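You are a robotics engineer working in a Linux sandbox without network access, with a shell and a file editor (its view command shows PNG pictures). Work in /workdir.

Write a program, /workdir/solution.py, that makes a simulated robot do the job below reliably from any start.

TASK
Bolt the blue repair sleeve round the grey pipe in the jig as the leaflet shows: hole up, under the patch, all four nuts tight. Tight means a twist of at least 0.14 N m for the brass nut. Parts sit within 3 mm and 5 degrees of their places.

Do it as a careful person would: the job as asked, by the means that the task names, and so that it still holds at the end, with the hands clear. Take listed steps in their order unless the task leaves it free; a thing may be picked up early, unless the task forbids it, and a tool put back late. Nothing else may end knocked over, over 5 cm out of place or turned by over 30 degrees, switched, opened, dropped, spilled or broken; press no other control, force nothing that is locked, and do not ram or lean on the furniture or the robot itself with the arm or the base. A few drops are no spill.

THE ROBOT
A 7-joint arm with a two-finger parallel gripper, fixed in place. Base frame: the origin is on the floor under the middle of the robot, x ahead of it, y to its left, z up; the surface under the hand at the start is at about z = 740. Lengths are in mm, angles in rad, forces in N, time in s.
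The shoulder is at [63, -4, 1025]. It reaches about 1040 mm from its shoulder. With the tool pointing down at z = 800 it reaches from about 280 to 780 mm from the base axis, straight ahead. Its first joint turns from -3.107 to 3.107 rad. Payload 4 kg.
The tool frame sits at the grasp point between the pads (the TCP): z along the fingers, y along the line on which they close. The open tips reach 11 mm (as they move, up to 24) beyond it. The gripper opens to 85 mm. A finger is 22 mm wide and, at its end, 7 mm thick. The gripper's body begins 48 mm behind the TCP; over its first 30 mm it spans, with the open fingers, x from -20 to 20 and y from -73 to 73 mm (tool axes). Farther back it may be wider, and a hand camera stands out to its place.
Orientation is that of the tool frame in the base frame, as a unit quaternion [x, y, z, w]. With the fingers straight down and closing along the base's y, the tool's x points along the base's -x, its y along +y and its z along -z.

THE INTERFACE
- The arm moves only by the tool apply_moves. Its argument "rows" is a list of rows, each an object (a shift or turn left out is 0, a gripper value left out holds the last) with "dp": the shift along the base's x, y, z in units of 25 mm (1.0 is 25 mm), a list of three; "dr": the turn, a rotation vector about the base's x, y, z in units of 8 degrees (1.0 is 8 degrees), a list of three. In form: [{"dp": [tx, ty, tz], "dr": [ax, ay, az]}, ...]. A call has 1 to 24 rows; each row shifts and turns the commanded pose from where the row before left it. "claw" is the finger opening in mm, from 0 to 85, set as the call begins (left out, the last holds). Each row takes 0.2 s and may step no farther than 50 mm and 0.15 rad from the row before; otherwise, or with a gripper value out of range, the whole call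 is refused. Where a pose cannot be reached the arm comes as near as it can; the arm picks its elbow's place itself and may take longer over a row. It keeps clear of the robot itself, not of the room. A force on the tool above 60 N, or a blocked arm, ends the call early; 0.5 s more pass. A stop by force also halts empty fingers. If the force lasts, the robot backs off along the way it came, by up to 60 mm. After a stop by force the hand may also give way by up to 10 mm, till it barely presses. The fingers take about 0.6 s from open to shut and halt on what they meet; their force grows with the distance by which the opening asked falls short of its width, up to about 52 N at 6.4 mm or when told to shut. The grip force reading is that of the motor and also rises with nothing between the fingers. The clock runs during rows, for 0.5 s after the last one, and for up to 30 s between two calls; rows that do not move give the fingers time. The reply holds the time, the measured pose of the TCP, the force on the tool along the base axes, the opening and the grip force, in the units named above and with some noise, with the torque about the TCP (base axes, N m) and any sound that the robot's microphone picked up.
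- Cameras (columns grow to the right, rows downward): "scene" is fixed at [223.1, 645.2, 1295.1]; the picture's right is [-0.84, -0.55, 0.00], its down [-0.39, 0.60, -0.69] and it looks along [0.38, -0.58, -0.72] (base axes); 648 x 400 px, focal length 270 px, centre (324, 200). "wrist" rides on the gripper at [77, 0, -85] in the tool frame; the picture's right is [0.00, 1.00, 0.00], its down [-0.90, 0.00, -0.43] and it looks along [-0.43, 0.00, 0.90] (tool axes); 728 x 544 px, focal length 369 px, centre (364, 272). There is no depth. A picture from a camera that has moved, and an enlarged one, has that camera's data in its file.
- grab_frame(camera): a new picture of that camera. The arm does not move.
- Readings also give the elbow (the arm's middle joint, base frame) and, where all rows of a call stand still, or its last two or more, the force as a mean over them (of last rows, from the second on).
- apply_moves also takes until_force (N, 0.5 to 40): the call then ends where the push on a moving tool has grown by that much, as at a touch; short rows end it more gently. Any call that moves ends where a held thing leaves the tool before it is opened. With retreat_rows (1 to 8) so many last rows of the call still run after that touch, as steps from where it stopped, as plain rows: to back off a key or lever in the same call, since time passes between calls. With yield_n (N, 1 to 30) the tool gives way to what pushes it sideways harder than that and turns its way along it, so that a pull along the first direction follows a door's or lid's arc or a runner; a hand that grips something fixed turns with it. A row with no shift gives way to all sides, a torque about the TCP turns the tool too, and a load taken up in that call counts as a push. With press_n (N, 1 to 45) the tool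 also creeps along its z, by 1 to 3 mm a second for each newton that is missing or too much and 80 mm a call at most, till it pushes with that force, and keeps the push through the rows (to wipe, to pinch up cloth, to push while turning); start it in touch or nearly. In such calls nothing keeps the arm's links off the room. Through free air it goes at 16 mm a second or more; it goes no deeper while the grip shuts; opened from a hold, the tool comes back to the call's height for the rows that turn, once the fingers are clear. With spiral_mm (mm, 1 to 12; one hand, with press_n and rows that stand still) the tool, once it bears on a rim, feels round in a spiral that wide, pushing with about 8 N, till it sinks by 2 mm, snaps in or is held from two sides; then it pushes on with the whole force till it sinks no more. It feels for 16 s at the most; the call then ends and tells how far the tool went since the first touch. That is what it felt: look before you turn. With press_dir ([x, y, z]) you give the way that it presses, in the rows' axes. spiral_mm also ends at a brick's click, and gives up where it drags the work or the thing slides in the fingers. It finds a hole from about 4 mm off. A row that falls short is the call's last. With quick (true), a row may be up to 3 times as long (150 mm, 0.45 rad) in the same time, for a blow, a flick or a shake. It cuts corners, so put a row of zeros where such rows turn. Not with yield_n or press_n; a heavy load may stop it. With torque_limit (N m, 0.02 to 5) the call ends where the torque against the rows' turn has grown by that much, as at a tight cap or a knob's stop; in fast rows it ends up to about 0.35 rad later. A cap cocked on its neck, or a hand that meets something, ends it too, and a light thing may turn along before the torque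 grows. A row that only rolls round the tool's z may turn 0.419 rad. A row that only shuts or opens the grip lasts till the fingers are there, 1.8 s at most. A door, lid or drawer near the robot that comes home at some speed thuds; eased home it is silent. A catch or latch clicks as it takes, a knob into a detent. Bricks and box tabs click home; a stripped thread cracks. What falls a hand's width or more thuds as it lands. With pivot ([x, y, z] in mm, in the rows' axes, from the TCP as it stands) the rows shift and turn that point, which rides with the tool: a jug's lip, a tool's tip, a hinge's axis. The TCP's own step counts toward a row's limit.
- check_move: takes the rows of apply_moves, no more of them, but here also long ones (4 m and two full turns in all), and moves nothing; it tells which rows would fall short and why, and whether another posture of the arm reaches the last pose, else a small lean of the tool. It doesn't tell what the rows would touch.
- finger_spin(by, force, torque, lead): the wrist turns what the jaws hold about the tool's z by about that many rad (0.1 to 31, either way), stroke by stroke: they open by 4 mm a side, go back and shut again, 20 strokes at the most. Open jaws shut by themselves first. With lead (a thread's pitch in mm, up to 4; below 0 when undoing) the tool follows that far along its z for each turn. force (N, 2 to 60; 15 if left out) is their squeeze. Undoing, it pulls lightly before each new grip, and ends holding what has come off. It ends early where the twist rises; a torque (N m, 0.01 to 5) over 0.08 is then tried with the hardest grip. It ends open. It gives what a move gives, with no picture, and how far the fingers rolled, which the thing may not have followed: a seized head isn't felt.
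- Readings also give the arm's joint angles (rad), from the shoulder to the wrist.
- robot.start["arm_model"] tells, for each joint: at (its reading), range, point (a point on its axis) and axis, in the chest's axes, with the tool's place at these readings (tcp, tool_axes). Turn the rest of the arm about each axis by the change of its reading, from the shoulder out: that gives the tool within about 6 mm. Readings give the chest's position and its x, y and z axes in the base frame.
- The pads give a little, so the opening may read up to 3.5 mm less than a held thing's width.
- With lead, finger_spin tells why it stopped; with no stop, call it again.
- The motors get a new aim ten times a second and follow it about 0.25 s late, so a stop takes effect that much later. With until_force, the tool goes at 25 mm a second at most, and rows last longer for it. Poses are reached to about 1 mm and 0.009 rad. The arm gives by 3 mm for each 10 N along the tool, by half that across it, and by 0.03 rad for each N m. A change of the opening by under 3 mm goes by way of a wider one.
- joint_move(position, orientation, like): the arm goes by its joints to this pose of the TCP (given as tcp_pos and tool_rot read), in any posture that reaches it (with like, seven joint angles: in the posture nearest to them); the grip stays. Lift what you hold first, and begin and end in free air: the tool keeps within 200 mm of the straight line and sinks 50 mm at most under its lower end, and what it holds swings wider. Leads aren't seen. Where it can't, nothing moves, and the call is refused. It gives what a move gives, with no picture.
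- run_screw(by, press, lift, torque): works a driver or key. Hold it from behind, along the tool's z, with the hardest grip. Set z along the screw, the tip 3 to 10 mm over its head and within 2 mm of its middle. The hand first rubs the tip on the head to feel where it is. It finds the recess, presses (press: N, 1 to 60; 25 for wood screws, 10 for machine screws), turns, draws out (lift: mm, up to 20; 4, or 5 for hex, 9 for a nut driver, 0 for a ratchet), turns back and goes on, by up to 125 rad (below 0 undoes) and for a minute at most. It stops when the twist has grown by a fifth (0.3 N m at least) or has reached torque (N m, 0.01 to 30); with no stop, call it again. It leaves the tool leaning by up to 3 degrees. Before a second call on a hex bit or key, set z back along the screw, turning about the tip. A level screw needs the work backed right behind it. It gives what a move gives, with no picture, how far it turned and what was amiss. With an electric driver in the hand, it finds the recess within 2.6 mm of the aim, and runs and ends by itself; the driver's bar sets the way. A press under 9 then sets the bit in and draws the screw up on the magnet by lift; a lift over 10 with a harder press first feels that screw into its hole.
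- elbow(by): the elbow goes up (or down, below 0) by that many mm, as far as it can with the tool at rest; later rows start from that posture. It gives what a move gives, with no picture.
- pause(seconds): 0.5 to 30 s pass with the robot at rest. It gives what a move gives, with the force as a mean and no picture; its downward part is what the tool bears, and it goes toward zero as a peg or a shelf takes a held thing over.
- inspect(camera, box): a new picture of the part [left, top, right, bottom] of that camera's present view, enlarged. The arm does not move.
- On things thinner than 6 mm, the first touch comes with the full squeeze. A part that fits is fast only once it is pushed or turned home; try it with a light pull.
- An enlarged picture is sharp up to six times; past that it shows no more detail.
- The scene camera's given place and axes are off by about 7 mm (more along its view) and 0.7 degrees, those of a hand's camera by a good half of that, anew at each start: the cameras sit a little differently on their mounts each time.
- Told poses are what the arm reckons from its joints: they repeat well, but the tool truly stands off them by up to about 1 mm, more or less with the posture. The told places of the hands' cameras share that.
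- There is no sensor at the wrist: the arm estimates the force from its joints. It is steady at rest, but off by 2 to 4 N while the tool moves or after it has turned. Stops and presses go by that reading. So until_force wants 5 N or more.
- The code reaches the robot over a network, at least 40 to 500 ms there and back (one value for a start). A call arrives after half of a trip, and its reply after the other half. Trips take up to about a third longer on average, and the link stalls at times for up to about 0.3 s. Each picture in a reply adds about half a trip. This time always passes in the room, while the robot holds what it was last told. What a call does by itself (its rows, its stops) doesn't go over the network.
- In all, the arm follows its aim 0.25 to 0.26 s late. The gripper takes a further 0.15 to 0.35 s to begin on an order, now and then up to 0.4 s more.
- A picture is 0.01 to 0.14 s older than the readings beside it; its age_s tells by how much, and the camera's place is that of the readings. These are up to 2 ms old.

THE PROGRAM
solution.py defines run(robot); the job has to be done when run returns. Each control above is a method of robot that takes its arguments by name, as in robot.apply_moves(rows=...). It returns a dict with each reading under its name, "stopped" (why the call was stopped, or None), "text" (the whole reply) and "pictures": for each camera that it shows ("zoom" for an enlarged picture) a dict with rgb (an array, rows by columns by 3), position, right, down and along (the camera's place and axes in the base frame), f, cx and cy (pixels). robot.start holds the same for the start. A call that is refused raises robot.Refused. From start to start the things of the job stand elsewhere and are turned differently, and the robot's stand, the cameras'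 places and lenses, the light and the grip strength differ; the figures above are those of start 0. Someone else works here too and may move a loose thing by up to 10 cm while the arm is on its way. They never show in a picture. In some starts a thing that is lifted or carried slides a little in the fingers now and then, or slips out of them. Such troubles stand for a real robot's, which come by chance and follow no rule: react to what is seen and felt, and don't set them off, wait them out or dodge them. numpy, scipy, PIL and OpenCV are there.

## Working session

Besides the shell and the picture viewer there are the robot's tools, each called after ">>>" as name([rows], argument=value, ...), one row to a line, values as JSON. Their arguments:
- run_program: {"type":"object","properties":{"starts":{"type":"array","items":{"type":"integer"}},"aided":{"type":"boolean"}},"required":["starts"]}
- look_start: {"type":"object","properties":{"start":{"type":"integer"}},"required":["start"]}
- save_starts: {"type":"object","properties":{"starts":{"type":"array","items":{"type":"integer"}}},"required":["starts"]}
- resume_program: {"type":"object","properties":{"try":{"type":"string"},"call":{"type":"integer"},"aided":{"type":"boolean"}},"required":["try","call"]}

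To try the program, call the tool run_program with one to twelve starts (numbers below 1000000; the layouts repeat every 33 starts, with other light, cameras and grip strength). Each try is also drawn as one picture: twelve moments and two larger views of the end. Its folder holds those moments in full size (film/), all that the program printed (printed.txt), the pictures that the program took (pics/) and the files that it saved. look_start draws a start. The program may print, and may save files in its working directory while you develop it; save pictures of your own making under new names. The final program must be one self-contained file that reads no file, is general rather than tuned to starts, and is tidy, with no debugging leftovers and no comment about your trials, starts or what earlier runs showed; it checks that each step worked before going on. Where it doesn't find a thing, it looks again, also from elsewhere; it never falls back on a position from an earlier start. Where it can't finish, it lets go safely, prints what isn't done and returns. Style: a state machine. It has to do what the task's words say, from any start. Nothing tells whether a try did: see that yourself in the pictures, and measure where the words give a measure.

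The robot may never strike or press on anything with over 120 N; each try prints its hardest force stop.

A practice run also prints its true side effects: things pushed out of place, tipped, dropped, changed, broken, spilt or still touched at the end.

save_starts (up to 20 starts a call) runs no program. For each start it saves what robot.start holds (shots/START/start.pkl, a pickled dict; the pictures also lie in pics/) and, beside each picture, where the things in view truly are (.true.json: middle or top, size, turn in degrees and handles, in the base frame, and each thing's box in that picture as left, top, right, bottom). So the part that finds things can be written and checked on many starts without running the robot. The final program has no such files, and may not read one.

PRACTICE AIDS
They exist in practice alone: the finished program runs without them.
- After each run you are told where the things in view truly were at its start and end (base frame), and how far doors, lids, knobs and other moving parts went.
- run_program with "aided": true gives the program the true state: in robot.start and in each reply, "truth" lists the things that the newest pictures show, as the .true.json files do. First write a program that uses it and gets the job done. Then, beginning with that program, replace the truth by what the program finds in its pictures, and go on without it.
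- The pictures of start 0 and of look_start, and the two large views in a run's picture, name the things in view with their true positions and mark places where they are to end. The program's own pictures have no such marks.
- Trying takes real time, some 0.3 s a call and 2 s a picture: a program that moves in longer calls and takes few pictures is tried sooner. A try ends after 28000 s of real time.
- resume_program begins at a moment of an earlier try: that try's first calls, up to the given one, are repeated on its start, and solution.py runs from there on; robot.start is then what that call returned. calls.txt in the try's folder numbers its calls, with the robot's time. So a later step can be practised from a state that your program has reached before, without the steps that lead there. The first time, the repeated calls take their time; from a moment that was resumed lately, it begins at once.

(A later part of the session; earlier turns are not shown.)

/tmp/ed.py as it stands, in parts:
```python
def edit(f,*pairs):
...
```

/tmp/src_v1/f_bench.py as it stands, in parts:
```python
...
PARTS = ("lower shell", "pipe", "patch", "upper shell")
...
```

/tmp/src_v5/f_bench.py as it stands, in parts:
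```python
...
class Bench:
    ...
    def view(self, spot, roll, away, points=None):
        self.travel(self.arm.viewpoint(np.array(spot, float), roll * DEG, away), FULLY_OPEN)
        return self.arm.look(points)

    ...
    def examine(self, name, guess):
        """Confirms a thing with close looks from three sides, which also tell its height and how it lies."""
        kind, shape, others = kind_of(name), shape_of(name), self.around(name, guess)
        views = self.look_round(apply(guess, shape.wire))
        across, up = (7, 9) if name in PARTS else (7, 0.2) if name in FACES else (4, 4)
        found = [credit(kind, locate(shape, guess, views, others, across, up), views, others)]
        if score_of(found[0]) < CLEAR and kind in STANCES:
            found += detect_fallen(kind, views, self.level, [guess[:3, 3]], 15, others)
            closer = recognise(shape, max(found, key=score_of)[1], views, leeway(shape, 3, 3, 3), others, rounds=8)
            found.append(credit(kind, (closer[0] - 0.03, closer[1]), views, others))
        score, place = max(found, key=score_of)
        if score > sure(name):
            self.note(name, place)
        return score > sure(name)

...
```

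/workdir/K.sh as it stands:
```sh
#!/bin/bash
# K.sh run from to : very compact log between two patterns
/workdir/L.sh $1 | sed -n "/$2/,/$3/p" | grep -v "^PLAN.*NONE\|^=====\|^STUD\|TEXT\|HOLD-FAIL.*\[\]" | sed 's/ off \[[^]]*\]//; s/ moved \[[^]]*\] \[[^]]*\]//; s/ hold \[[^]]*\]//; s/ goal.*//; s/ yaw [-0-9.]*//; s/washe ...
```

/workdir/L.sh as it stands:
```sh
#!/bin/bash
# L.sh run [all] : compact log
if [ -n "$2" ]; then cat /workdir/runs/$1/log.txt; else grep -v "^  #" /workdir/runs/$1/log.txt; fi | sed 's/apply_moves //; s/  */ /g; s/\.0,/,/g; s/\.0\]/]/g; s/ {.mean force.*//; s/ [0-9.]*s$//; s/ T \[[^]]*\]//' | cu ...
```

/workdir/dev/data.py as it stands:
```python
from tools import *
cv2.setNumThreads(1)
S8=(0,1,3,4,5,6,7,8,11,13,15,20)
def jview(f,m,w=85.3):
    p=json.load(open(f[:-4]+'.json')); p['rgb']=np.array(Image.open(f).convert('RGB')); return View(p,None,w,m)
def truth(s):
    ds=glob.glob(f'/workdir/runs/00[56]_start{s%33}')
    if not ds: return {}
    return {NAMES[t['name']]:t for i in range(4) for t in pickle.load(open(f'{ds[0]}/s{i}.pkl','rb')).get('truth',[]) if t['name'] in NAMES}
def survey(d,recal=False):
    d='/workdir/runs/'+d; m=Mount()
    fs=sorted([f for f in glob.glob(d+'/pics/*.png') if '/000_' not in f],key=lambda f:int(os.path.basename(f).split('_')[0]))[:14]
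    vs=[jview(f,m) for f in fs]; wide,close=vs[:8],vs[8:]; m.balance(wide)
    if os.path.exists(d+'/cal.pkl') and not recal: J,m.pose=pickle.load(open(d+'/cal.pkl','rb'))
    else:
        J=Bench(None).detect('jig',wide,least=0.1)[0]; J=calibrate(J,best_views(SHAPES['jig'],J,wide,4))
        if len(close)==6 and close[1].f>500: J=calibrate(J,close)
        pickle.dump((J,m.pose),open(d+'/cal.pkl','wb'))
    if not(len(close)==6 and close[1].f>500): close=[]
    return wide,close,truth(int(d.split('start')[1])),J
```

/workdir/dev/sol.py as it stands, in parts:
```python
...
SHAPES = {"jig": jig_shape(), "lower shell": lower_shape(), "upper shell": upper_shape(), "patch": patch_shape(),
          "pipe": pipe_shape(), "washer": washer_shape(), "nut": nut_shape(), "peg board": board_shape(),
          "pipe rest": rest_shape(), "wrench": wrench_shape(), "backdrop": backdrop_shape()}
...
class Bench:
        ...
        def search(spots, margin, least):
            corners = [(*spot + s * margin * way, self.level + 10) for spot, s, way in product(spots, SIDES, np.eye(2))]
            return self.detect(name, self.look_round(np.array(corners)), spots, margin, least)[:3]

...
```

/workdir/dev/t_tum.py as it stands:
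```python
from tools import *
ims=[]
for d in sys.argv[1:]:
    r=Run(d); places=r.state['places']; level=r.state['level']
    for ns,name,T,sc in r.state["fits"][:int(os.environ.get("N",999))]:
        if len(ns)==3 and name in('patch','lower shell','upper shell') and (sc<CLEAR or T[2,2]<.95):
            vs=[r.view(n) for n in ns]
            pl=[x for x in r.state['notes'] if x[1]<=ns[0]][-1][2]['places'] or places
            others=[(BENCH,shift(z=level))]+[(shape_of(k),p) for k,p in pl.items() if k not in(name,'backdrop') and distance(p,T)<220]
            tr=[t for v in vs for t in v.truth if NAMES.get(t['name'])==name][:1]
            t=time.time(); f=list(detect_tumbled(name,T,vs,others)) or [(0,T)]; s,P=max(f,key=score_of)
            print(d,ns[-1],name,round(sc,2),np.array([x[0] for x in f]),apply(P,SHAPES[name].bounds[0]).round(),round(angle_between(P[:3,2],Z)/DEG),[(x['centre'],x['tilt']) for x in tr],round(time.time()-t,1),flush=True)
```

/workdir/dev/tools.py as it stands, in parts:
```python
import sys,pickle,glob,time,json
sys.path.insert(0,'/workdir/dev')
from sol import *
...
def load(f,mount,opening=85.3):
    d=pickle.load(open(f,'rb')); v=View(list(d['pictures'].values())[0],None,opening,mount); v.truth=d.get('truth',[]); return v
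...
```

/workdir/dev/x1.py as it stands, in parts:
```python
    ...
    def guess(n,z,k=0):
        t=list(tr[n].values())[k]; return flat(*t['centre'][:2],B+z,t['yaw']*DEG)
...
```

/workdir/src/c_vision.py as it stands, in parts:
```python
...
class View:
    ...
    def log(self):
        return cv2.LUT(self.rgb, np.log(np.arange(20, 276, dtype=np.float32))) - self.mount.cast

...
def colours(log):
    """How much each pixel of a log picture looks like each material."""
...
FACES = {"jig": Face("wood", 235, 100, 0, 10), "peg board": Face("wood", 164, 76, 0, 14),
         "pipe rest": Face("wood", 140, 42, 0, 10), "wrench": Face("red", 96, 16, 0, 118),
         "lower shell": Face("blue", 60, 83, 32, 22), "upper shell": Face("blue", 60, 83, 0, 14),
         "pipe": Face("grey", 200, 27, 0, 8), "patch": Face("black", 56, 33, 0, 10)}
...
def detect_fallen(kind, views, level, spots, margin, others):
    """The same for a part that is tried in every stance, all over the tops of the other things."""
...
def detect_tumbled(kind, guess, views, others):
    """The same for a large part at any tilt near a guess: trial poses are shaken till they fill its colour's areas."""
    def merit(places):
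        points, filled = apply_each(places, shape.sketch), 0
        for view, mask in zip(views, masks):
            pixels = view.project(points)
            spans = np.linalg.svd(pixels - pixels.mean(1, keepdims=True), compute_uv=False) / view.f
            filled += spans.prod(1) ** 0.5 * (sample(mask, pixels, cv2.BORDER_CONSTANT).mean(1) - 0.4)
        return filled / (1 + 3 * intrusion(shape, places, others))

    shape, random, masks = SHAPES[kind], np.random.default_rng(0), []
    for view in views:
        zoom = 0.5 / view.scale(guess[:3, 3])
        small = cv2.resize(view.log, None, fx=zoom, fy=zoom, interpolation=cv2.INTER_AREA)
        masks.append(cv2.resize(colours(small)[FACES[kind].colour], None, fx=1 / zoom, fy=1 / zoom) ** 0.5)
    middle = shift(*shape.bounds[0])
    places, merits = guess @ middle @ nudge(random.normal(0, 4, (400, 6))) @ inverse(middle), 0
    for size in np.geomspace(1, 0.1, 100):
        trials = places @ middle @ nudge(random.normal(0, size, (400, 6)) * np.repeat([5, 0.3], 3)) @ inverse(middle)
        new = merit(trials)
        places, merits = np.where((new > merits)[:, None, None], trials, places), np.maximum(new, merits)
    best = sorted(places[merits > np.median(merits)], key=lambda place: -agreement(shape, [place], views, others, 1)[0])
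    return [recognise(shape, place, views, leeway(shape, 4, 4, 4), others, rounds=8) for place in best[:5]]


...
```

```bash
cd /workdir/dev; export OMP_NUM_THREADS=1 OPENBLAS_NUM_THREADS=1
cat > /tmp/e1.py <<'E'
import sys; sys.path.insert(0,'/workdir/dev')
from ed import edit
edit('c_vision.py','''    shape, random, masks = SHAPES[kind], np.random.default_rng(0), []
''','''    shape, face, random, masks = SHAPES[kind], FACES[kind], np.random.default_rng(0), []
''','''        small = cv2.resize(view.log, None, fx=zoom, fy=zoom, interpolation=cv2.INTER_AREA)
        masks.append(cv2.resize(colours(small)[FACES[kind].colour], None, fx=1 / zoom, fy=1 / zoom) ** 0.5)
''','''        small = colours(cv2.resize(view.log, None, fx=zoom, fy=zoom, interpolation=cv2.INTER_AREA))[face.colour]
        small = cv2.morphologyEx(small, cv2.MORPH_CLOSE, np.ones((face.slot // 2 + 1,) * 2))
        masks.append(cv2.resize(small, None, fx=1 / zoom, fy=1 / zoom) ** 0.5)
''')
edit('f_bench.py','''            found += detect_fallen(kind, views, self.level, [guess[:3, 3]], 15, others)
''','''            found += detect_fallen(kind, views, self.level, [guess[:3, 3]], 15, others)
            found += detect_tumbled(kind, guess, views, others) if name in PARTS else []
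''')
E
python3 /tmp/e1.py; ../build.sh
timeout 500 python3 t_tum.py 011_start74 012_start113 | grep shell
cd ..; ./K.sh 014_start185 "INJECT drop washer 2" "SKIP" | head -60
```

```text
011_start74 105 lower shell 0.63 [0.64 0.64 0.11 0.11 0.26] [509. 212. 778.] 19 [([508.0, 211.0, 779.0], 18)] 10.6
011_start74 210 upper shell 0.01 [0] [511.  78. 766.] 19 [([433.0, 39.0, 750.0], 0)] 3.0
012_start113 79 lower shell 0.49 [0.25 0.18 0.24 0.15 0.14] [523.  91. 768.] 172 [([523.0, 94.0, 766.0], 0)] 9.4
012_start113 247 upper shell 0.23 [-1.09  0.07 -0.04 -0.02  0.2 ] [607.  78. 780.] 99 [([633.0, 72.0, 750.0], 0)] 5.2
INJECT drop w2 0.007608572380713247 [552.55 295.27 839.84]
TROUBLE the w2 has left the fingers
DETECT w2 [0.28, 0.26, 0.26, 0.26] NONE
DETECT w2 [0.38, 0.33, 0.33, 0.29] [675 257 764] t80 T [676, 247, 793] -114 t0 d=10
EXAMINE w2 - 0.64 [678 256 769] t80 T [676, 247, 793] -114 t0 d=10 #277
EXAMINE w2 - 0.50 [705 331 780] t87 T [676, 247, 793] -114 t0 d=89 #283
EXAMINE w2 - 0.46 [702 331 783] t93 T [676, 247, 793] -114 t0 d=88 #289
DETECT w2 [0.35, 0.33, 0.29, 0.27] [536 196 747] t68 T [545, 300, 766] -94 t62 d=104
EXAMINE w2 - 0.01 [538 213 750] t91 T [545, 300, 766] -94 t62 d=86 #305
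DETECT w2 [0.39, 0.35, 0.34, 0.31] [693 128 758] t78 T [676, 247, 793] -114 t0 d=120
EXAMINE w2 - 0.46 [697 124 759] t99 T [676, 247, 793] -114 t0 d=124 #317
EXAMINE w2 - 0.48 [665 211 765] t74 T [676, 247, 793] -114 t0 d=37 #327
DETECT w2 [0.49, 0.36, 0.33, 0.33] [653 335 747] t78 T [676, 247, 793] -114 t0 d=91
EXAMINE w2 - 0.36 [667 348 755] t83 T [676, 247, 793] -114 t0 d=102 #339
EXAMINE w2 - 0.50 [540 486 747] t91 T [552, 377, 767] -91 t0 d=110 #345
EXAMINE w2 - 0.24 [638 425 746] t89 T [552, 377, 767] -91 t0 d=99 #351
DETECT w2 [0.32, 0.32, 0.3, 0.28] [415 286 754] t74 T [545, 300, 766] -94 t62 d=130
EXAMINE w2 - 0.20 [402 300 753] t84 T [545, 300, 766] -94 t62 d=142 #367
EXAMINE w2 - 0.26 [493 357 763] t96 T [552, 337, 767] -91 t0 d=62 #375
DETECT w2 [0.31, 0.3, 0.29, 0.29] NONE
DETECT w2 [0.37, 0.37, 0.37, 0.34] [668 347 757] t81 T [676, 247, 793] -114 t0 d=100
EXAMINE w2 - 0.26 [680 329 756] t85 T [676, 247, 793] -114 t0 d=82 #393
EXAMINE w2 - 0.32 [672 487 746] t93 T [552, 377, 767] -91 t0 d=163 #399
EXAMINE w2 - 0.23 [751 404 747] t69 T [676, 247, 793] -114 t0 d=174 #405
DETECT w2 [0.3, 0.29, 0.28, 0.27] NONE
DETECT w2 [0.35, 0.33, 0.32, 0.31] [432 213 752] t62 T [545, 300, 766] -94 t62 d=142
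EXAMINE w2 - 0.31 [443 206 747] t87 T [545, 300, 766] -94 t62 d=138 #427
EXAMINE w2 - 0.37 [390 199 750] t75 T [545, 300, 766] -94 t62 d=184 #435
DETECT w2 [0.34, 0.33, 0.32, 0.3] [425 387 746] t82 T [552, 377, 767] -91 t0 d=126
EXAMINE w2 - 0.27 [439 395 749] t71 T [552, 377, 767] -91 t0 d=113 #451
DETECT w2 [0.35, 0.35, 0.29, 0.29] [892 370 749] t76 T [676, 247, 793] -114 t0 d=249
EXAMINE w2 - 0.33 [889 374 746] t81 T [676, 247, 793] -114 t0 d=249 #463
EXAMINE w2 - 0.36 [888 377 749] t102 T [676, 247, 793] -114 t0 d=249 #469
DETECT w2 [0.33, 0.32, 0.31, 0.31] [547 -59 746] t62 T [676, 247, 793] -114 t0 d=332
EXAMINE w2 - 0.25 [539 -54 747] t75 T [676, 247, 793] -114 t0 d=330 #485
TROUBLE the w2 is not to be found
DETECT w2 [0.32, 0.27, 0.26, 0.26] NONE
DETECT w2 [0.43, 0.31, 0.3, 0.29] [736 257 763] t77 T [676, 247, 793] -114 t0 d=61
EXAMINE w2 - 0.57 [732 256 767] t81 T [676, 247, 793] -114 t0 d=57 #505
DETECT w2 [0.34, 0.33, 0.3, 0.3] [535 195 747] t67 T [545, 300, 766] -94 t62 d=104
EXAMINE w2 - 0.02 [543 210 747] t71 T [545, 300, 766] -94 t62 d=89 #521
DETECT w2 [0.37, 0.37, 0.33, 0.3] [672 202 758] t100 T [676, 247, 793] -114 t0 d=45
EXAMINE w2 - 0.46 [672 202 759] t104 T [676, 247, 793] -114 t0 d=45 #533
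EXAMINE w2 - 0.45 [697 123 757] t100 T [676, 247, 793] -114 t0 d=125 #539
EXAMINE w2 - 0.43 [652 218 752] t101 T [676, 247, 793] -114 t0 d=37 #547
DETECT w2 [0.37, 0.36, 0.34, 0.32] [546 480 749] t60 T [552, 377, 767] -91 t0 d=103
EXAMINE w2 - 0.51 [551 486 747] t93 T [552, 377, 767] -91 t0 d=109 #559
EXAMINE w2 - 0.38 [666 348 755] t84 T [676, 247, 793] -114 t0 d=102 #565
EXAMINE w2 - 0.34 [635 490 745] t88 T [552, 377, 767] -91 t0 d=140 #571
DETECT w2 [0.37, 0.32, 0.3, 0.27] [510 341 757] t32 T [552, 337, 767] -91 t0 d=42
EXAMINE w2 - 0.25 [496 328 759] t74 T [545, 300, 766] -94 t62 d=56 #587
DETECT w2 [0.29, 0.29, 0.28, 0.27] NONE
DETECT w2 [0.4, 0.34, 0.33, 0.32] [658 479 748] t75 T [552, 377, 767] -91 t0 d=147
EXAMINE w2 - 0.32 [672 487 746] t93 T [552, 377, 767] -91 t0 d=163 #605
EXAMINE w2 - 0.33 [672 487 751] t91 T [552, 377, 767] -91 t0 d=163 #611
EXAMINE w2 - 0.36 [666 345 746] t81 T [676, 247, 793] -114 t0 d=98 #617
DETECT w2 [0.31, 0.29, 0.27, 0.27] NONE
DETECT w2 [0.34, 0.34, 0.33, 0.32] [401 191 748] t68 T [545, 300, 766] -94 t62 d=179
EXAMINE w2 - 0.33 [388 201 747] t74 T [545, 300, 766] -94 t62 d=185 #639
EXAMINE w2 - 0.27 [391 200 747] t75 T [545, 300, 766] -94 t62 d=183 #649
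```

```bash
cd /workdir; ./K.sh 014_start172 "INJECT" "END" | grep -n "INJECT\|TROUBLE\|RAKE\|SKIP"
```

```text
1:INJECT drop w1 0.6246156321099684 [583.08 367.06 838.27]
2:TROUBLE the w1 has left the fingers
5:RAKE w1 [608 368 751] t0.0 #190
11:TROUBLE the fingers did not close on the w1
16:TROUBLE the arm stopped (stopped in row 3: the held thing left the tool; the commanded pose is now the measured one)
30:INJECT drop w2 0.999 [683.48 360.36 843.07]
31:TROUBLE the w2 has left the fingers
46:TROUBLE the fingers did not close on the w2
51:TROUBLE the fingers did not close on the w2
56:TROUBLE the fingers did not close on the w2
69:INJECT drop w3 0.999 [624.48 361.46 840.67]
70:TROUBLE the w3 has left the fingers
79:INJECT drop w4 0.33379305568089723 [571.08 426.26 840.07]
80:TROUBLE the w4 has left the fingers
86:TROUBLE the fingers did not close on the w4
91:TROUBLE the fingers did not close on the w4
98:TROUBLE the fingers did not close on the w4
103:TROUBLE the fingers did not close on the w4
109:TROUBLE the arm stopped (stopped in row 8: the held thing left the tool; the commanded pose is now the measured one)
112:RAKE w4 [674 431 751] t0.0 #538
113:TROUBLE no grip on the w4 is free
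115:RAKE w4 [674 431 750] t0.0 #544
116:TROUBLE no grip on the w4 is free
117:SKIP w4
122:INJECT drop n1 0.9395569509018314 [613.98 391.56 849.57]
123:TROUBLE the n1 has left the fingers
133:TROUBLE the fingers did not close on the n1
138:TROUBLE the fingers did not close on the n1
140:RAKE n1 [540 415 746] t90 #629
146:TROUBLE the fingers did not close on the n1
148:RAKE n1 [539 422 746] t90 #664
154:TROUBLE the fingers met something on their way to the n1
168:INJECT drop n2 0.001 [474.18 360.56 860.47]
169:TROUBLE the n2 has left the fingers
188:TROUBLE the n2 is not where it was seen
210:INJECT drop n3 0.5410917764092177 [555.08 378.66 859.17]
211:TROUBLE the n3 has left the fingers
```

```bash
cd /workdir; ./K.sh 014_start185 "INJECT drop washer 1" "END" | grep -v "EXAMINE.* - \|DETECT" | head -70;  ./L.sh 014_start172 | sed -n '/INJECT drop washer 4/,/SKIP/p' | grep -v "NONE\|=====" | cut -c1-170
```

```text
INJECT drop w1 0.021695158103693185 [553.55 255.97 832.64]
TROUBLE the w1 has left the fingers
EXAMINE w1 + 0.60 [550 257 767] t0.0 T [551, 258, 767] -102 t0 d=1.1 #227
PLAN w1 0.1s w 18 op 26 cost 0
CONFIRM w1 + 0.53 [550 256 767] t0.0 T [551, 258, 767] -102 t0 d=1.4 #229
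PLAN w1 0.1s w 18 op 26 cost 0
HOLD w1 [0.62 0.63] [551 256 782] t1.7 T [551, 258, 783] -102 t1 d=1.5 #234
HOLD w1 [0.63 0.65] [674 246 822] t0.1 T [675, 248, 823] -112 t1 d=1.6 #237
HOLD w1 [0.6 0.58] [675 245 795] t0.1 T [675, 247, 796] -113 t1 d=1.5 #240
CONFIRM w1 + 0.59 [675 245 793] t0.0 T [676, 247, 793] -114 t0 d=1.7 #243
PLAN w2 0.1s w 18 op 26 cost 0
CONFIRM w2 + 0.50 [551 296 766] t0.0 T [551, 297, 767] -91 t0 d=0.8 #245
PLAN w2 0.1s w 18 op 26 cost 0
HOLD w2 [0.58 0.56] [551 295 784] t2.1 T [552, 297, 784] -91 t2 d=1.2 #250
INJECT drop w2 0.007608572380713247 [552.55 295.27 839.84]
TROUBLE the w2 has left the fingers
TROUBLE the w2 is not to be found
TROUBLE the w2 is not to be found
TROUBLE the w2 is not to be found
SKIP w2
PLAN w3 0.1s w 18 op 26 cost 0
CONFIRM w3 + 0.55 [551 336 766] t0.0 T [552, 337, 767] -91 t0 d=0.7 #955
PLAN w3 0.1s w 18 op 26 cost 0
HOLD w3 [0.62 0.61] [552 336 783] t2.6 T [552, 337, 784] -99 t1 d=0.6 #960
INJECT drop w3 0.4757524075299281 [609.85 278.27 836.54]
TROUBLE the w3 has left the fingers
EXAMINE w3 + 0.59 [610 277 740] t0.0 T [610, 278, 741] -100 t0 d=0.6 #979
PLAN w3 0.1s w 18 op 26 cost 20
CONFIRM w3 + 0.50 [610 277 740] t0.0 T [610, 278, 741] -100 t0 d=1.2 #981
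PLAN w3 0.1s w 18 op 26 cost 20
HOLD w3 [0.52 0.55] [609 277 754] t1.6 T [610, 278, 755] -95 t0 d=1.0 #986
HOLD w3 [0.62 0.63] [674 212 822] t0.3 T [675, 213, 823] -98 t1 d=0.9 #989
HOLD w3 [0.58 0.58] [674 211 795] t0.4 T [675, 213, 796] -98 t2 d=1.3 #992
CONFIRM w3 + 0.60 [674 212 793] t0.0 T [675, 213, 793] -98 t0 d=1.1 #995
PLAN w4 0.1s w 18 op 26 cost 0
CONFIRM w4 + 0.49 [552 376 766] t0.0 T [552, 377, 767] -91 t0 d=0.7 #997
PLAN w4 0.1s w 18 op 26 cost 0
HOLD w4 [0.58 0.56] [552 375 783] t2.1 T [552, 377, 784] -89 t1 d=1.1 #1002
INJECT drop w4 0.9673873539940466 [728.65 249.77 842.54]
TROUBLE the w4 has left the fingers
EXAMINE w4 + 0.61 [545 298 765] t62 T [545, 300, 766] -94 t62 d=1.3 #1023
PLAN w4 0.2s z [ 0. 0.5 -0.87] w 18 op 26 cost 133
CONFIRM w4 + 0.73 [543 299 766] t62 T [545, 300, 766] -94 t62 d=1.3 #1025
PLAN w4 0.1s z [ 0. 0.5 -0.87] w 18 op 26 cost 133
HOLD w4 [0.53 0.55] [529 302 792] t69 T [530, 303, 793] -96 t59 d=0.9 #1030
HOLD w4 [0.46 0.48] [511 137 777] t0.4 T [512, 138, 777] -156 t10 d=0.3 #1035
CONFIRM w4 - 0.34 [510 137 748] t1.6 T [511, 139, 741] -156 t0 d=1.5 #1040
EXAMINE w4 + 0.59 [510 137 740] t0.0 T [511, 139, 741] -156 t0 d=1.1 #1050
PLAN w4 0.3s z [-0.02 -0.02 -1. ] w 18 op 26 cost 24
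CONFIRM w4 + 0.43 [510 137 740] t0.0 T [511, 139, 741] -156 t0 d=1.2 #1052
PLAN w4 0.3s z [-0.02 -0.02 -1. ] w 18 op 26 cost 24
TROUBLE the arm stopped (stopped in row 3: the held thing left the tool; the commanded pose is now the measured one)
EXAMINE w4 + 0.56 [508 138 741] t0.0 T [509, 140, 741] -158 t0 d=1.2 #1074
PLAN w4 0.3s z [ 0.02 0.02 -1. ] w 18 op 26 cost 24
CONFIRM w4 + 0.44 [508 138 741] t0.0 T [509, 140, 741] -158 t0 d=1.7 #1076
PLAN w4 0.3s z [ 0.01 -0.03 -1. ] w 18 op 26 cost 24
TROUBLE the fingers did not close on the w4
EXAMINE w4 + 0.58 [504 140 741] t0.0 T [504, 141, 741] -158 t0 d=1.0 #1088
PLAN w4 0.3s z [-0.02 -0.02 -1. ] w 18 op 26 cost 24
CONFIRM w4 + 0.48 [504 140 741] t0.0 T [504, 141, 741] -158 t0 d=0.9 #1090
PLAN w4 0.3s z [-0.02 0.03 -1. ] w 18 op 26 cost 24
TROUBLE the fingers did not close on the w4
EXAMINE w4 + 0.60 [501 136 740] t0.0 T [502, 137, 741] -154 t0 d=0.9 #1102
PLAN w4 0.3s z [ 0.01 -0.03 -1. ] w 18 op 26 cost 24
CONFIRM w4 + 0.44 [501 136 740] t0.0 T [502, 137, 741] -154 t0 d=0.9 #1104
PLAN w4 0.3s z [ 0.01 -0.03 -1. ] w 18 op 26 cost 24
HOLD w4 [0.47 0.53] [501 136 753] t1.1 T [502, 137, 755] -152 t1 d=0.9 #1109
HOLD w4 [0.53 0.57] [736 245 823] t1.0 T [736, 246, 824] -131 t1 d=0.4 #1112
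HOLD w4 [0.5 0.49] [735 245 794] t0.2 T [735, 247, 796] -131 t1 d=1.5 #1115
CONFIRM w4 + 0.63 [736 245 793] t0.0 T [736, 247, 793] -131 t0 d=1.8 #1118
INJECT drop washer 4 0.33379305568089723 [571.08 426.26 840.07]
STUD 0.71 shift [0.34 0.18] truth-found [0.62 1.03] #448
TROUBLE the washer 4 has left the fingers
HOLD-FAIL washer 4 [] truth [587, 427, 741] 130 tilt 180 d=72.8 #443
DETECT washer 4 [0.68, 0.68, 0.67, 0.31] [586.2 425.6 740.8] yaw 3.5 tilt 5.7 truth [587, 427, 741] 130 tilt 180 d=1.7
EXAMINE washer 4 True 0.60 [586.1 425.6 740.7] yaw 63.6 tilt 0.0 off [-0.07 0.04 -0.06] truth [587, 427, 741] 130 tilt 180 d=1.7 #466
PLAN washer 4 0.4s hold [-0.36 1.35 25.58] z [ 0.02 -0.07 -1. ] w 18.7 op 26.7 cost 28 goal [684.5 395.8 793.5] yaw 89.8 tilt 0.0
CONFIRM washer 4 True 0.55 [586.2 425.9 740.7] yaw 66.1 tilt 0.0 off [ 0.07 0.31 -0.06] truth [587, 427, 741] 130 tilt 180 d=1.4 #468
PLAN washer 4 0.4s hold [-0.36 1.35 25.58] z [ 0.02 -0.07 -1. ] w 18.7 op 26.7 cost 28 goal [684.5 395.8 793.5] yaw 89.8 tilt 0.0
 TEXT 
TROUBLE the fingers did not close on the washer 4
EXAMINE washer 4 True 0.57 [586.3 424.2 740.6] yaw 88.5 tilt 0.0 off [ 0.13 -1.75 -0.04] #478
PLAN washer 4 0.4s hold [-0.36 1.35 25.58] z [ 0.02 -0.07 -1. ] w 18.7 op 23.2 cost 35 goal [684.5 395.8 793.5] yaw 89.8 tilt 0.0
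CONFIRM washer 4 True 0.47 [586.4 424.5 740.8] yaw 97.9 tilt 0.0 off [0.08 0.32 0.11] #480
PLAN washer 4 0.6s hold [-0. 1.4 25.58] z [ 0. -0.07 -1. ] w 18.7 op 26.7 cost 28 goal [684.5 395.8 793.5] yaw 104.8 tilt 0.0
 TEXT 
TROUBLE the fingers did not close on the washer 4
EXAMINE washer 4 True 0.59 [586.3 429.3 740.7] yaw -98.6 tilt 0.0 off [-0.04 4.78 -0.08] truth [587, 431, 741] 127 tilt 180 d=1.9 #490
PLAN washer 4 0.7s hold [-0. -1.4 25.58] z [ 0. 0.07 -1. ] w 18.7 op 26.7 cost 28 goal [684.5 395.8 793.5] yaw -75.2 tilt 0.0
CONFIRM washer 4 True 0.54 [586.4 429.6 740.7] yaw -93.6 tilt 0.0 off [0.07 0.35 0.02] truth [587, 431, 741] 127 tilt 180 d=1.5 #492
PLAN washer 4 0.4s hold [ 0.36 -1.35 25.58] z [-0.02 0.07 -1. ] w 18.7 op 26.7 cost 28 goal [684.5 395.8 793.5] yaw -90.2 tilt 0.0
CONFIRM washer 4 True 0.55 [586.5 429.2 740.7] yaw -93.6 tilt 0.0 off [ 0.13 -0.36 -0. ] truth [587, 431, 741] 127 tilt 180 d=1.8 #494
PLAN washer 4 0.4s hold [ 0.36 -1.35 25.58] z [-0.02 0.07 -1. ] w 18.7 op 26.7 cost 28 goal [684.5 395.8 793.5] yaw -90.2 tilt 0.0
TROUBLE the fingers did not close on the washer 4
EXAMINE washer 4 True 0.60 [587.3 427.4 740.9] yaw -37.9 tilt 0.0 off [ 0.73 -1.84 0.2 ] truth [588, 429, 741] 123 tilt 180 d=1.8 #504
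PLAN washer 4 0.4s hold [-1.21 -0.7 25.58] z [ 0.06 0.03 -1. ] w 18.7 op 26.7 cost 28 goal [684.5 395.8 793.5] yaw -15.2 tilt 0.0
CONFIRM washer 4 True 0.58 [587.5 427.6 740.7] yaw 61.1 tilt 0.0 off [ 0.2 0.19 -0.15] truth [588, 429, 741] 123 tilt 180 d=1.5 #506
PLAN washer 4 0.4s hold [ 0.36 -1.35 25.58] z [-0.02 0.07 -1. ] w 18.7 op 26.7 cost 28 goal [684.5 395.8 793.5] yaw -45.2 tilt 0.0
 TEXT 
TROUBLE the fingers did not close on the washer 4
EXAMINE washer 4 True 0.64 [587.8 428.2 740.5] yaw 84.6 tilt 0.0 off [ 0.34 0.63 -0.22] truth [588, 429, 741] 123 tilt 180 d=0.8 #516
PLAN washer 4 0.5s hold [-0.36 1.35 25.58] z [ 0.02 -0.07 -1. ] w 18.7 op 26.7 cost 28 goal [684.5 395.8 793.5] yaw 89.8 tilt 0.0
CONFIRM washer 4 True 0.56 [587.5 428.2 740.5] yaw 84.6 tilt 0.0 off [-0.27 -0. -0. ] truth [588, 429, 741] 123 tilt 180 d=0.9 #518
PLAN washer 4 0.6s hold [-0.36 1.35 25.58] z [ 0.02 -0.07 -1. ] w 18.7 op 26.7 cost 28 goal [684.5 395.8 793.5] yaw 89.8 tilt 0.0
HOLD washer 4 [0.64 0.64] moved [ 1.45 -0.02 -1.44] [0.7 2.4 0.12] [587.9 429.2 755.2] yaw 84.6 tilt 2.3 truth [588, 430, 755] 122 tilt 180 d=0.8 #523
 TEXT 
TROUBLE the arm stopped (stopped in row 8: the held thing left the tool; the commanded pose is now the measured one)
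DETECT washer 4 [0.76, 0.75, 0.75, 0.34] [674.9 431.2 750.7] yaw -50.4 tilt 2.8 truth [676, 432, 751] -141 tilt 0 d=1.4
EXAMINE washer 4 True 0.70 [674.8 431.0 751] yaw 22.1 tilt 0.0 off [-0.12 -0.26 0.26] truth [676, 432, 751] -141 tilt 0 d=1.6 #538
RAKE washer 4 [674.8 431.0 751] yaw 22.1 tilt 0.0 #538
TROUBLE no grip on the washer 4 is free
EXAMINE washer 4 True 0.74 [674.9 431.1 750.7] yaw 142.1 tilt 0.0 off [ 0.14 0.11 -0.21] truth [676, 432, 751] -141 tilt 0 d=1.4 #544
RAKE washer 4 [674.9 431.1 750.7] yaw 142.1 tilt 0.0 #544
TROUBLE no grip on the washer 4 is free
SKIP washer 4
```

```bash
cd /workdir; ./L.sh 014_start172 1 | sed -n '/#468/,/#473/p;/#494 /,/#498/p;/#518 /,/#526/p' | cut -c1-190; cat > /tmp/w.py <<'E'
import re,glob,pickle,numpy as np
for d in sorted(glob.glob('/workdir/runs/01[24]_*')):
    L=[l for l in open(d+'/log.txt')]; calls=pickle.load(open(d+'/calls.pkl','rb'))[1]; out=[]
    plan=None
    for i,l in enumerate(L):
        if l.startswith('PLAN') and 'NONE' not in l: plan=l
        m=re.match(r'\s+#(\d+) ',l)
        if m and plan and plan.startswith('PLAN washer'):
            n=int(m.group(1)); c=calls[n-1]
            if abs(c[1].get('claw',0)-10.7)<.01:
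                cost=int(re.search(r'cost (\d+)',plan).group(1))
                if cost<20: continue
                h=[float(x) for x in re.search(r'hold \[([^\]]*)\]',plan).group(1).split()]; z=[float(x) for x in re.search(r' z \[([^\]]*)\]',plan).group(1).split()]
                nxt=[x for x in L[i:] if x.startswith(('TROUBLE','CONFIRM','INJECT'))][0]
                r=c[2]; p=calls[n-2][2]
                out.append(f"lean {np.degrees(np.arcsin(min(1,np.hypot(*z[:2])))):.0f} off {np.hypot(h[0]+24*z[0],h[1]+24*z[1]):.1f} z {p['tcp_pos'][2]:.1f}>{r['tcp_pos'][2]:.1f} F {p['wrist_force'][2]:.0f}>{r['wrist_force'][2]:.0f} w {r['gripper_width']:.1f} {'ok' if not nxt.startswith('TROUBLE') else nxt[8:45].strip()}")
    for o in out: print(d[-3:],o)
E
python3 /tmp/w.py | sort -k3,3n -k7,7
```

```text
 #468 inspect [305, 225, 427, 316]
CONFIRM washer 4 True 0.55 [586.2 425.9 740.7] yaw 66.1 tilt 0.0 off [ 0.07 0.31 -0.06] truth [587, 427, 741] 130 tilt 180 d=1.4 #468
PLAN washer 4 0.4s hold [-0.36 1.35 25.58] z [ 0.02 -0.07 -1. ] w 18.7 op 26.7 cost 28 goal [684.5 395.8 793.5] yaw 89.8 tilt 0.0
 #469 {'rows': 3, 'claw': 26.7} t 993.0 [582.4, 427.6, 811.9] F [-2.1, -1.1, 0.5] w 27.2 0.0 {'stops so far': '1, the hardest at 60 N'}
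 #470 {'rows': 10, 'until_force': 10} t 995.8 [585.3, 426.1, 763.7] F [-2, 2.7, 2.2] w 27.2 0.1 {'stops so far': '1, the hardest at 60 N'}
 #471 {'rows': 3, 'claw': 10.7} t 997.7 [587.1, 426.9, 767.3] F [-0.8, 3.6, -0.9] w 8.5 0.1 stopped in row 2: the held thing left the tool; the commanded pose is now the measured one
 TEXT 
TROUBLE the fingers did not close on the washer 4
===== recover 997.7 #471
 #472 {'rows': 6} t 999.5 [583.4, 427.6, 822.2] F [1.5, 2.6, -2.7] w 11.2 0.0 {'stops so far': '1, the hardest at 60 N'}
===== washers 999.5 #472
 #473 {'rows': 14, 'claw': 85.0} t 1002.8 [583.1, 442, 892.5] F [1.5, 1, 1.2] w 85.2 0.1
 #494 inspect [307, 224, 428, 315]
CONFIRM washer 4 True 0.55 [586.5 429.2 740.7] yaw -93.6 tilt 0.0 off [ 0.13 -0.36 -0. ] truth [587, 431, 741] 127 tilt 180 d=1.8 #494
PLAN washer 4 0.4s hold [ 0.36 -1.35 25.58] z [-0.02 0.07 -1. ] w 18.7 op 26.7 cost 28 goal [684.5 395.8 793.5] yaw -90.2 tilt 0.0
 #495 {'rows': 3, 'claw': 26.7} t 1046.8 [582.8, 428.7, 811] F [-3.6, -3.9, -6.2] w 26.4 0.0 {'stops so far': '1, the hardest at 60 N'}
 #496 {'rows': 10, 'until_force': 10} t 1049.4 [586.1, 430.5, 763.9] F [0, 1.9, 1.7] w 26.4 0.1 {'stops so far': '1, the hardest at 60 N'}
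 #497 {'rows': 3, 'claw': 10.7} t 1051.0 [586.2, 431.9, 766.9] F [0.6, 1.3, 5.9] w 10.4 0.0
TROUBLE the fingers did not close on the washer 4
===== recover 1051.0 #497
 #498 {'rows': 6} t 1052.7 [581.7, 429.3, 817.8] F [0.4, 3, -2.7] w 10.4 0.0 {'stops so far': '1, the hardest at 60 N'}
 #518 inspect [307, 227, 428, 318]
CONFIRM washer 4 True 0.56 [587.5 428.2 740.5] yaw 84.6 tilt 0.0 off [-0.27 -0. -0. ] truth [588, 429, 741] 123 tilt 180 d=0.9 #518
PLAN washer 4 0.6s hold [-0.36 1.35 25.58] z [ 0.02 -0.07 -1. ] w 18.7 op 26.7 cost 28 goal [684.5 395.8 793.5] yaw 89.8 tilt 0.0
 #519 {'rows': 3, 'claw': 26.7} t 1097.1 [583.5, 428.3, 811] F [1.1, -0.2, -4.3] w 27.2 0.0 {'stops so far': '1, the hardest at 60 N'}
 #520 {'rows': 10, 'until_force': 10} t 1099.7 [586.5, 429.8, 764] F [-1.8, -1.5, 4.8] w 27.2 0.5 {'stops so far': '1, the hardest at 60 N'}
 #521 {'rows': 3, 'claw': 10.7} t 1101.4 [587.4, 429.9, 764.3] F [0.5, -2.1, 5.8] w 17.6 39.0
 #522 {'rows': 3} t 1102.6 [586.6, 429.5, 777.5] F [0.7, 0.7, -3.4] w 17.6 38.9 {'stops so far': '1, the hardest at 60 N'}
 #523 inspect [307, 293, 429, 384]
HOLD washer 4 [0.64 0.64] moved [ 1.45 -0.02 -1.44] [0.7 2.4 0.12] [587.9 429.2 755.2] yaw 84.6 tilt 2.3 truth [588, 430, 755] 122 tilt 180 d=0.8 #523
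 #524 {'rows': 8} t 1105.5 [684.1, 397.3, 845.7] F [-1, -2.4, 0.3] w 9.6 0.0 stopped in row 8: the held thing left the tool; the commanded pose is now the measured one
 TEXT 
TROUBLE the arm stopped (stopped in row 8: the held thing left the tool; the commanded pose is now the measured one)
===== recover 1105.5 #524
 #525 {'rows': 3, 'claw': 26.7} t 1106.9 [684.1, 397.3, 845.6] F [-0.5, -2.2, 0.5] w 26.4 0.1
 #526 {'rows': 6} t 1108.7 [680.3, 396.1, 900.4] F [0.3, -0.3, 0.8] w 26.4 0.0 {'stops so far': '1, the hardest at 60 N'}
184 lean 0 off 0.0 z 763.2>763.6 F 4>5 w 18.5 ok
184 lean 0 off 4.5 z 763.2>763.6 F 2>2 w 18.5 ok
184 lean 0 off 4.5 z 763.2>763.7 F 3>3 w 18.7 ok
184 lean 0 off 0.0 z 763.2>766.8 F 3>1 w 10.3 the fingers did not close on the wash
184 lean 0 off 0.0 z 763.3>763.6 F 5>6 w 18.5 the washer 2 has left the fingers
172 lean 0 off 4.5 z 763.3>763.7 F 2>2 w 18.9 ok
172 lean 0 off 4.5 z 763.4>763.6 F 0>3 w 18.5 the arm stopped (stopped in row 3: th
117 lean 0 off 0.0 z 763.4>763.8 F 6>6 w 18.8 ok
185 lean 0 off 0.0 z 763.5>763.7 F 4>5 w 17.6 ok
101 lean 0 off 0.0 z 763.5>763.9 F 2>4 w 17.6 ok
101 lean 0 off 8.5 z 763.5>763.9 F 2>5 w 18.7 ok
101 lean 0 off 8.5 z 763.6>763.8 F 1>2 w 17.6 ok
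180 lean 0 off 4.5 z 763.6>764.0 F 4>5 w 18.8 ok
168 lean 0 off 0.0 z 763.6>764.1 F 4>6 w 17.5 ok
178 lean 0 off 0.0 z 763.6>764.1 F 2>5 w 18.4 ok
166 lean 0 off 0.0 z 763.6>764.4 F 5>7 w 18.5 ok
178 lean 0 off 0.0 z 763.7>764.1 F 4>4 w 18.7 ok
180 lean 0 off 4.5 z 763.7>764.2 F 4>3 w 18.8 ok
168 lean 0 off 0.0 z 763.8>764.2 F 4>4 w 17.5 ok
180 lean 0 off 4.5 z 763.8>764.2 F 3>5 w 18.8 ok
180 lean 0 off 4.5 z 763.8>764.2 F 4>5 w 18.5 ok
101 lean 0 off 0.0 z 763.8>764.5 F 5>6 w 17.6 ok
178 lean 0 off 0.0 z 763.9>764.4 F 4>4 w 18.7 ok
101 lean 0 off 0.0 z 764.0>764.3 F 5>3 w 18.7 ok
165 lean 0 off 0.0 z 764.0>764.4 F 4>7 w 18.8 ok
166 lean 0 off 0.0 z 764.0>764.4 F 2>5 w 18.5 ok
166 lean 0 off 0.0 z 764.1>764.5 F 2>3 w 18.5 ok
170 lean 0 off 0.0 z 764.1>764.6 F 1>2 w 18.5 ok
170 lean 0 off 0.0 z 764.2>764.5 F 4>6 w 18.9 ok
170 lean 0 off 0.0 z 764.2>764.6 F 3>5 w 10.0 the fingers did not close on the wash
170 lean 0 off 0.0 z 764.2>764.7 F 5>6 w 18.5 the washer 1 has left the fingers
170 lean 0 off 4.5 z 764.2>764.7 F 2>2 w 17.6 the arm stopped (stopped in row 15: t
170 lean 0 off 4.5 z 764.3>764.7 F 2>3 w 18.5 ok
101 lean 0 off 8.5 z 764.5>766.3 F 6>8 w 10.8 the fingers did not close on the wash
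101 lean 0 off 8.5 z 764.9>766.0 F 4>5 w 10.4 the fingers did not close on the wash
117 lean 0 off 0.0 z 764.9>766.2 F 5>6 w 10.4 the fingers did not close on the wash
117 lean 0 off 0.0 z 765.2>765.8 F 5>7 w 10.7 the fingers did not close on the wash
101 lean 0 off 8.5 z 765.2>766.0 F 4>7 w 10.4 the fingers did not close on the wash
101 lean 0 off 8.5 z 765.2>766.7 F 8>10 w 10.4 the fingers did not close on the wash
117 lean 0 off 0.0 z 765.3>765.9 F 4>4 w 10.4 the fingers did not close on the wash
117 lean 0 off 0.0 z 765.4>765.9 F 8>8 w 10.7 the fingers did not close on the wash
172 lean 0 off 8.5 z 773.4>773.7 F 5>5 w 18.9 ok
166 lean 0 off 0.0 z 774.3>774.3 F 4>4 w 18.8 ok
165 lean 0 off 4.5 z 782.2>782.5 F 2>3 w 17.6 ok
172 lean 2 off 0.2 z 763.6>767.2 F 8>-0 w 11.2 the fingers did not close on the wash
185 lean 2 off 0.1 z 763.7>766.9 F 3>2 w 10.9 the fingers did not close on the wash
185 lean 2 off 0.2 z 763.7>767.3 F 0>0 w 11.3 the fingers did not close on the wash
185 lean 2 off 0.0 z 763.8>764.2 F 8>7 w 18.7 the arm stopped (stopped in row 3: th
185 lean 2 off 0.1 z 763.8>764.3 F 4>5 w 17.6 ok
172 lean 2 off 0.2 z 763.9>764.4 F 4>4 w 17.6 ok
168 lean 2 off 0.0 z 763.9>764.9 F 4>7 w 18.8 the arm stopped (stopped in row 3: th
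172 lean 2 off 0.0 z 763.9>767.0 F 7>3 w 10.8 the fingers did not close on the wash
172 lean 2 off 0.1 z 763.9>767.1 F 4>2 w 8.8 the fingers did not close on the wash
168 lean 2 off 0.1 z 763.9>767.4 F 1>2 w 10.6 the fingers did not close on the wash
168 lean 2 off 0.0 z 764.0>764.4 F 2>3 w 17.5 ok
168 lean 2 off 0.1 z 764.0>764.7 F 5>6 w 18.8 the arm stopped (stopped in row 3: th
168 lean 2 off 0.2 z 764.0>765.0 F 4>5 w 18.8 the arm stopped (stopped in row 3: th
168 lean 2 off 0.2 z 764.1>764.6 F 3>2 w 17.5 the arm stopped (stopped in row 3: th
168 lean 2 off 0.1 z 764.1>767.3 F 4>-0 w 14.5 the fingers did not close on the wash
108 lean 2 off 0.2 z 764.2>764.9 F 4>5 w 17.6 ok
170 lean 2 off 0.2 z 764.7>764.9 F 2>5 w 17.6 the arm stopped (stopped in row 4: th
170 lean 2 off 0.0 z 764.7>765.6 F 4>5 w 18.5 the arm stopped (stopped in row 3: th
172 lean 4 off 0.4 z 763.7>767.3 F 2>-1 w 8.5 the fingers did not close on the wash
172 lean 4 off 0.4 z 763.8>766.7 F 4>1 w 10.4 the fingers did not close on the wash
172 lean 4 off 0.4 z 763.9>766.9 F 2>6 w 10.4 the fingers did not close on the wash
172 lean 4 off 0.4 z 764.0>764.3 F 5>6 w 17.6 the arm stopped (stopped in row 8: th
172 lean 4 off 0.3 z 764.1>767.4 F 4>1 w 10.8 the fingers did not close on the wash
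168 lean 4 off 0.2 z 764.2>767.3 F 2>-1 w 10.6 the fingers did not close on the wash
168 lean 4 off 0.3 z 764.4>765.2 F 3>6 w 17.5 ok
117 lean 6 off 0.4 z 764.6>767.2 F 4>1 w 8.4 the arm stopped (stopped in row 2: th
172 lean 6 off 0.4 z 767.0>766.7 F 7>5 w 10.4 the fingers did not close on the wash
166 lean 25 off 0.1 z 805.7>808.5 F -1>4 w 17.5 the arm stopped (out of reach)
170 lean 30 off 7.3 z 768.2>767.6 F 5>5 w 10.4 the fingers did not close on the wash
170 lean 30 off 7.3 z 768.9>768.0 F 6>5 w 10.4 the fingers did not close on the wash
185 lean 30 off 0.0 z 784.8>784.6 F 2>1 w 17.9 ok
165 lean 35 off 6.8 z 814.5>814.2 F 3>4 w 20.4 the fingers did not close on the wash
165 lean 40 off 0.1 z 787.7>787.9 F 0>1 w 18.0 ok
165 lean 40 off 0.1 z 830.5>830.5 F 2>2 w 10.8 the washer 2 has left the fingers
165 lean 45 off 5.9 z 812.4>814.2 F 4>4 w 17.6 the arm stopped (stopped in row 16: t
```

```bash
cd /workdir; ./L.sh 014_start172 1 | grep -B14 -A3 -m1 "hardest at 60" | cut -c1-200; grep -l "hardest" runs/01[1-4]*/log.txt; cat dev/t_plan.py | head -40
```

```text
 #345 {'rows': 2} t 747.7 [479.6, 179.7, 893.3] F [0.5, -2, 1.3] w 84.8 0.0 
 #346 inspect [303, 159, 425, 249]
EXAMINE washer 2 True 0.61 [475.6 159.8 741] yaw -154.7 tilt 0.0 off [-2.83 -3.73 0.04] truth [476, 161, 741] -16 tilt 0 d=1.2 #346
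PLAN washer 2 0.2s hold [-0.35 -0.61 25.24] z [ 0.02 0.03 -1. ] w 18.7 op 26.7 cost 24 goal [684.4 361.8 793.5] yaw -105.2 tilt 0.0
 #347 {'rows': 6, 'claw': 46.7} t 750.6 [475.7, 162.6, 820.6] F [3, -2.7, 1.8] w 46.8 0.1 
 #348 inspect [305, 227, 427, 317]
CONFIRM washer 2 True 0.44 [475.5 160.0 741] yaw -154.7 tilt 0.0 off [-0.12 0.13 -0. ] truth [476, 161, 741] -16 tilt 0 d=1.2 #348
PLAN washer 2 0.3s hold [-0.35 -0.61 25.24] z [ 0.02 0.03 -1. ] w 18.7 op 26.7 cost 24 goal [684.4 361.8 793.5] yaw -105.2 tilt 0.0
 #349 {'rows': 3, 'claw': 26.7} t 752.3 [476.2, 162.7, 811.6] F [0.6, -1.9, 0.7] w 26.8 0.0 
 #350 {'rows': 10, 'until_force': 10} t 754.9 [475.7, 162, 763.6] F [-0.6, -1, 7.7] w 27.2 0.5 
 #351 {'rows': 3, 'claw': 10.7} t 756.8 [476.9, 163.3, 767.2] F [0.5, -0.2, -0.4] w 11.2 1.0 stopped in row 2: the force on the tool passed its limit at 60 N (the readings are from after the stop); th
 TEXT 
TROUBLE the fingers did not close on the washer 2
===== recover 756.8 #351
 #352 {'rows': 6} t 758.5 [477.3, 165.2, 821.9] F [1, 0, -4.4] w 10.8 0.1 {'stops so far': '1, the hardest at 60 N'}
===== washers 758.5 #352
 #353 {'rows': 5, 'claw': 85.0} t 760.1 [477.1, 176.1, 892.9] F [0.9, -1.9, -2.5] w 85.2 0.2
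 #354 inspect [305, 159, 426, 250]
runs/014_start172/log.txt
from data import *
# offline planning on the true layouts
J={0:(605,280),1:(555,230),2:(655,230),3:(705,280),4:(655,280),5:(705,230),6:(655,280),7:(655,380),8:(555,230),9:(555,330),10:(605,380),11:(555,180),12:(655,330),13:(605,280),14:(655,280),15:(655,330),18:(655,230),19:(655,230),20:(705,230)}
class R: Refused=KeyError
def world(s):
    r=R(); r.start=pickle.load(open(f'/workdir/shots/{s}/start.pkl','rb')); job=Job(r); b=job.bench
    th=truth(s)
    b.places['jig']=flat(*J[s],740,np.pi/2)
    for n,t in th.items():
        if n!='leaflet': b.places[n]=flat(*t['centre'][:2],max(753.4,t['centre'][2]) if n=='pipe' else 740+standing(n),t['yaw']*DEG)
    for w,n,x in zip(WASHERS,NUTS,PEGS): b.pegged[w]=flat(x,20,PEG_SHOULDER+1.5,np.pi/2); b.pegged[n]=flat(x,-20,PEG_SHOULDER+5,np.pi/2)
    b.note('peg board',b.places['peg board'])
    back=max(apply(place, shape.wire)[:, 0].max() for shape, place in b.others("wrench")); b.places['backdrop']=shift(max(J[s][0]+120,back+15),J[s][1],740)
    if s in S8:
        wide,close,tr,_=survey(f'008_start{s}'); b.chart=Chart(wide+close[::2],740,[place[:3, 3] for _, place in b.others("backdrop")], 60)
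    job.arm.aim=pointing(1.5,place=(500,200,900))
    return job,b
def desc(p): return 'NONE' if p is None else f'c{p[0].cost:.0f} w{p[0].width} op{p[0].opening} lean{angle_between(p[0].hold[:3,2],-Z)/DEG:.0f}'
if __name__=='__main__':
  for s in map(int,sys.argv[1:]):
    job,b=world(s); out=f'{s}'
    def show(n,f):
        global out
        t=time.time(); p=f(); t=time.time()-t
        if p is None or p[0].cost>0 or t>1.5 or n=='park': out+=f' | {n} {desc(p)} {t:.1f}s'
        return p
    if s in (8,13,20): p=show('park',lambda:job.parking('pipe')); b.note('pipe',p[1]); out+=f' at {p[1][:3,3]}'
    if s==18: b.note('pipe',b.places['pipe rest']@shift(20,0,REST_HEIGHT))
    for n in PARTS+WASHERS+NUTS:
        seat=job.seat(n); f=(lambda:job.spinning(n,turned(raised(seat,THREAD),15))) if n in NUTS else lambda:job.seating(n)
        p=show(n,f)
        if p is None and b.chart:
            p=show('park',lambda:job.parking(n))
            if p: b.note(n,p[1]); out+=f' at {p[1][:2,3]}'; show(n,f)
        b.pegged.pop(n,None); b.note(n,seat)
        if n=='pipe': 
            seat=min(turned(seat,180),key=lambda q:abs(job.arm.roll(job.arm.within_reach(q@pointing(0,place=(-53,0,75)))))); b.note(n,seat)
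            for w in (-3*np.sign(seat[1,0]),3*np.sign(seat[1,0])): p=job.rolling(seat,w); out+=f' roll {angle_between(p[1][:3,2],Z)/DEG if p else 0:.0f}({desc(p)})'
    for n in NUTS: show('re-'+n,lambda:job.spinning(n,[b.places[n]]))
    show('true',lambda:job.rolling(b.places['pipe'],0.13)); print(out,flush=True)
```

```bash
cd /workdir/dev; cat t_fall.py; sed -n '/^def truth/,/^def /p' data.py | head -20
```

```text
from t_plan import *
rng=np.random.default_rng(1)
def chain(job,n):
    b=job.bench; out=''; t=time.time()
    for k in range(5):
        p=job.spinning(n,turned(raised(job.seat(n),THREAD),15)) if n in NUTS else job.seating(n)
        if p: return out+f'seat({desc(p)}) {time.time()-t:.0f}s'
        p=job.parking(n)
        if not p:
            b.travel=lambda *a:0; job.hand.let_go=lambda:0; F=[]; job.arm.feel=lambda T,f:F.append(T); job.arm.move=lambda *a,**k:0
            try: job.hand.rake(n)
            except Stuck: return out+f'STUCK {time.time()-t:.0f}s'
            w=b.missing[n]; out+=f'[rake {(w[1]-w[0])[:2,3].round()} off {sideways(F[0],w[0]):.0f}] '; b.note(n,w[1]); continue
        tilt=angle_between(upright(n,p[1])[:3,2],Z)/DEG
        out+=f'[w{p[0].width} pick{angle_between((b.places[n]@p[0].hold)[:3,2],-Z)/DEG:.0f} put{angle_between((p[1]@p[0].hold)[:3,2],-Z)/DEG:.0f} tilt{tilt:.0f} fall{lowest([(shape_of(n),p[1])])-740:.0f} {p[1][0,3]:.0f},{p[1][1,3]:.0f}] '
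        b.note(n,flat(*p[1][:2,3],740+standing(n),yaw_of(p[1])) if tilt<40 and n!='pipe' else p[1])
    return out+'LOOP'
def drop(b,n,x,y,tip,yaw):
    T=flat(x,y,820,yaw)@resting(n,np.array(tip)*DEG); oth=b.around(n)
    while clearance([(shape_of(n),raised(T,-.5))],oth,1)>=0: T=raised(T,-.5)
    return T
if __name__=='__main__':
  for s in map(int,sys.argv[2:]):
    job,b=world(s); P0=dict(b.places); J=b.places['jig'][:3,3]
    for n in PARTS:
        if 'L' in sys.argv[1]:
          for tip in {'lower shell':[(180,0,0)],'pipe':[0],'patch':[(168,0,0)]*2,'upper shell':[(180,0,0)]}[n]:
            if n=='pipe': b.note(n,flat(J[0]+155,J[1]+40,753.4,1.63))
            else: b.note(n,drop(b,n,*P0[n][:2,3],tip,rng.uniform(0,6)))
            print(s,n,b.places[n][:2,3],chain(job,n),flush=True)
        b.note(n,job.seat(n))
    if 'S' in sys.argv[1]:
      for n,tip in [('washer 1',(0,0,0)),('nut 1',(0,0,0)),('nut 1',(90,0,0))]:
        P=P0[n]; b.pegged.pop(n,None)
        for what,T in [('flange',flat(J[0]-39,J[1]+5,750,rng.uniform(0,6))@resting(n,np.array(tip)*DEG)),('bypipe',drop(b,n,J[0]-24,J[1]+47,tip,1)),('underpipe',flat(J[0]-14,J[1]+57,750,1)@resting(n,np.array(tip)*DEG)),('pegs',drop(b,n,*apply(P0['peg board'],(-5,8,0))[:2],tip,2)),('bosses',drop(b,n,J[0]-31,J[1],tip,0)),('edge',flat(J[0]-57,J[1]+70,740,np.pi/2)@resting(n,np.array([tip[0] or (-40 if n in WASHERS else 0),0,0])*DEG)),('top',drop(b,n,J[0]-12,J[1]+14,(tip[0],-30,0),0))]:
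            b.note(n,T); print(s,n,tip[0],what,round(T[2,3]),chain(job,n),flush=True)
        b.note(n,P if n in NUTS else job.seat(n))
def truth(s):
    ds=glob.glob(f'/workdir/runs/00[56]_start{s%33}')
    if not ds: return {}
    return {NAMES[t['name']]:t for i in range(4) for t in pickle.load(open(f'{ds[0]}/s{i}.pkl','rb')).get('truth',[]) if t['name'] in NAMES}
def survey(d,recal=False):
```

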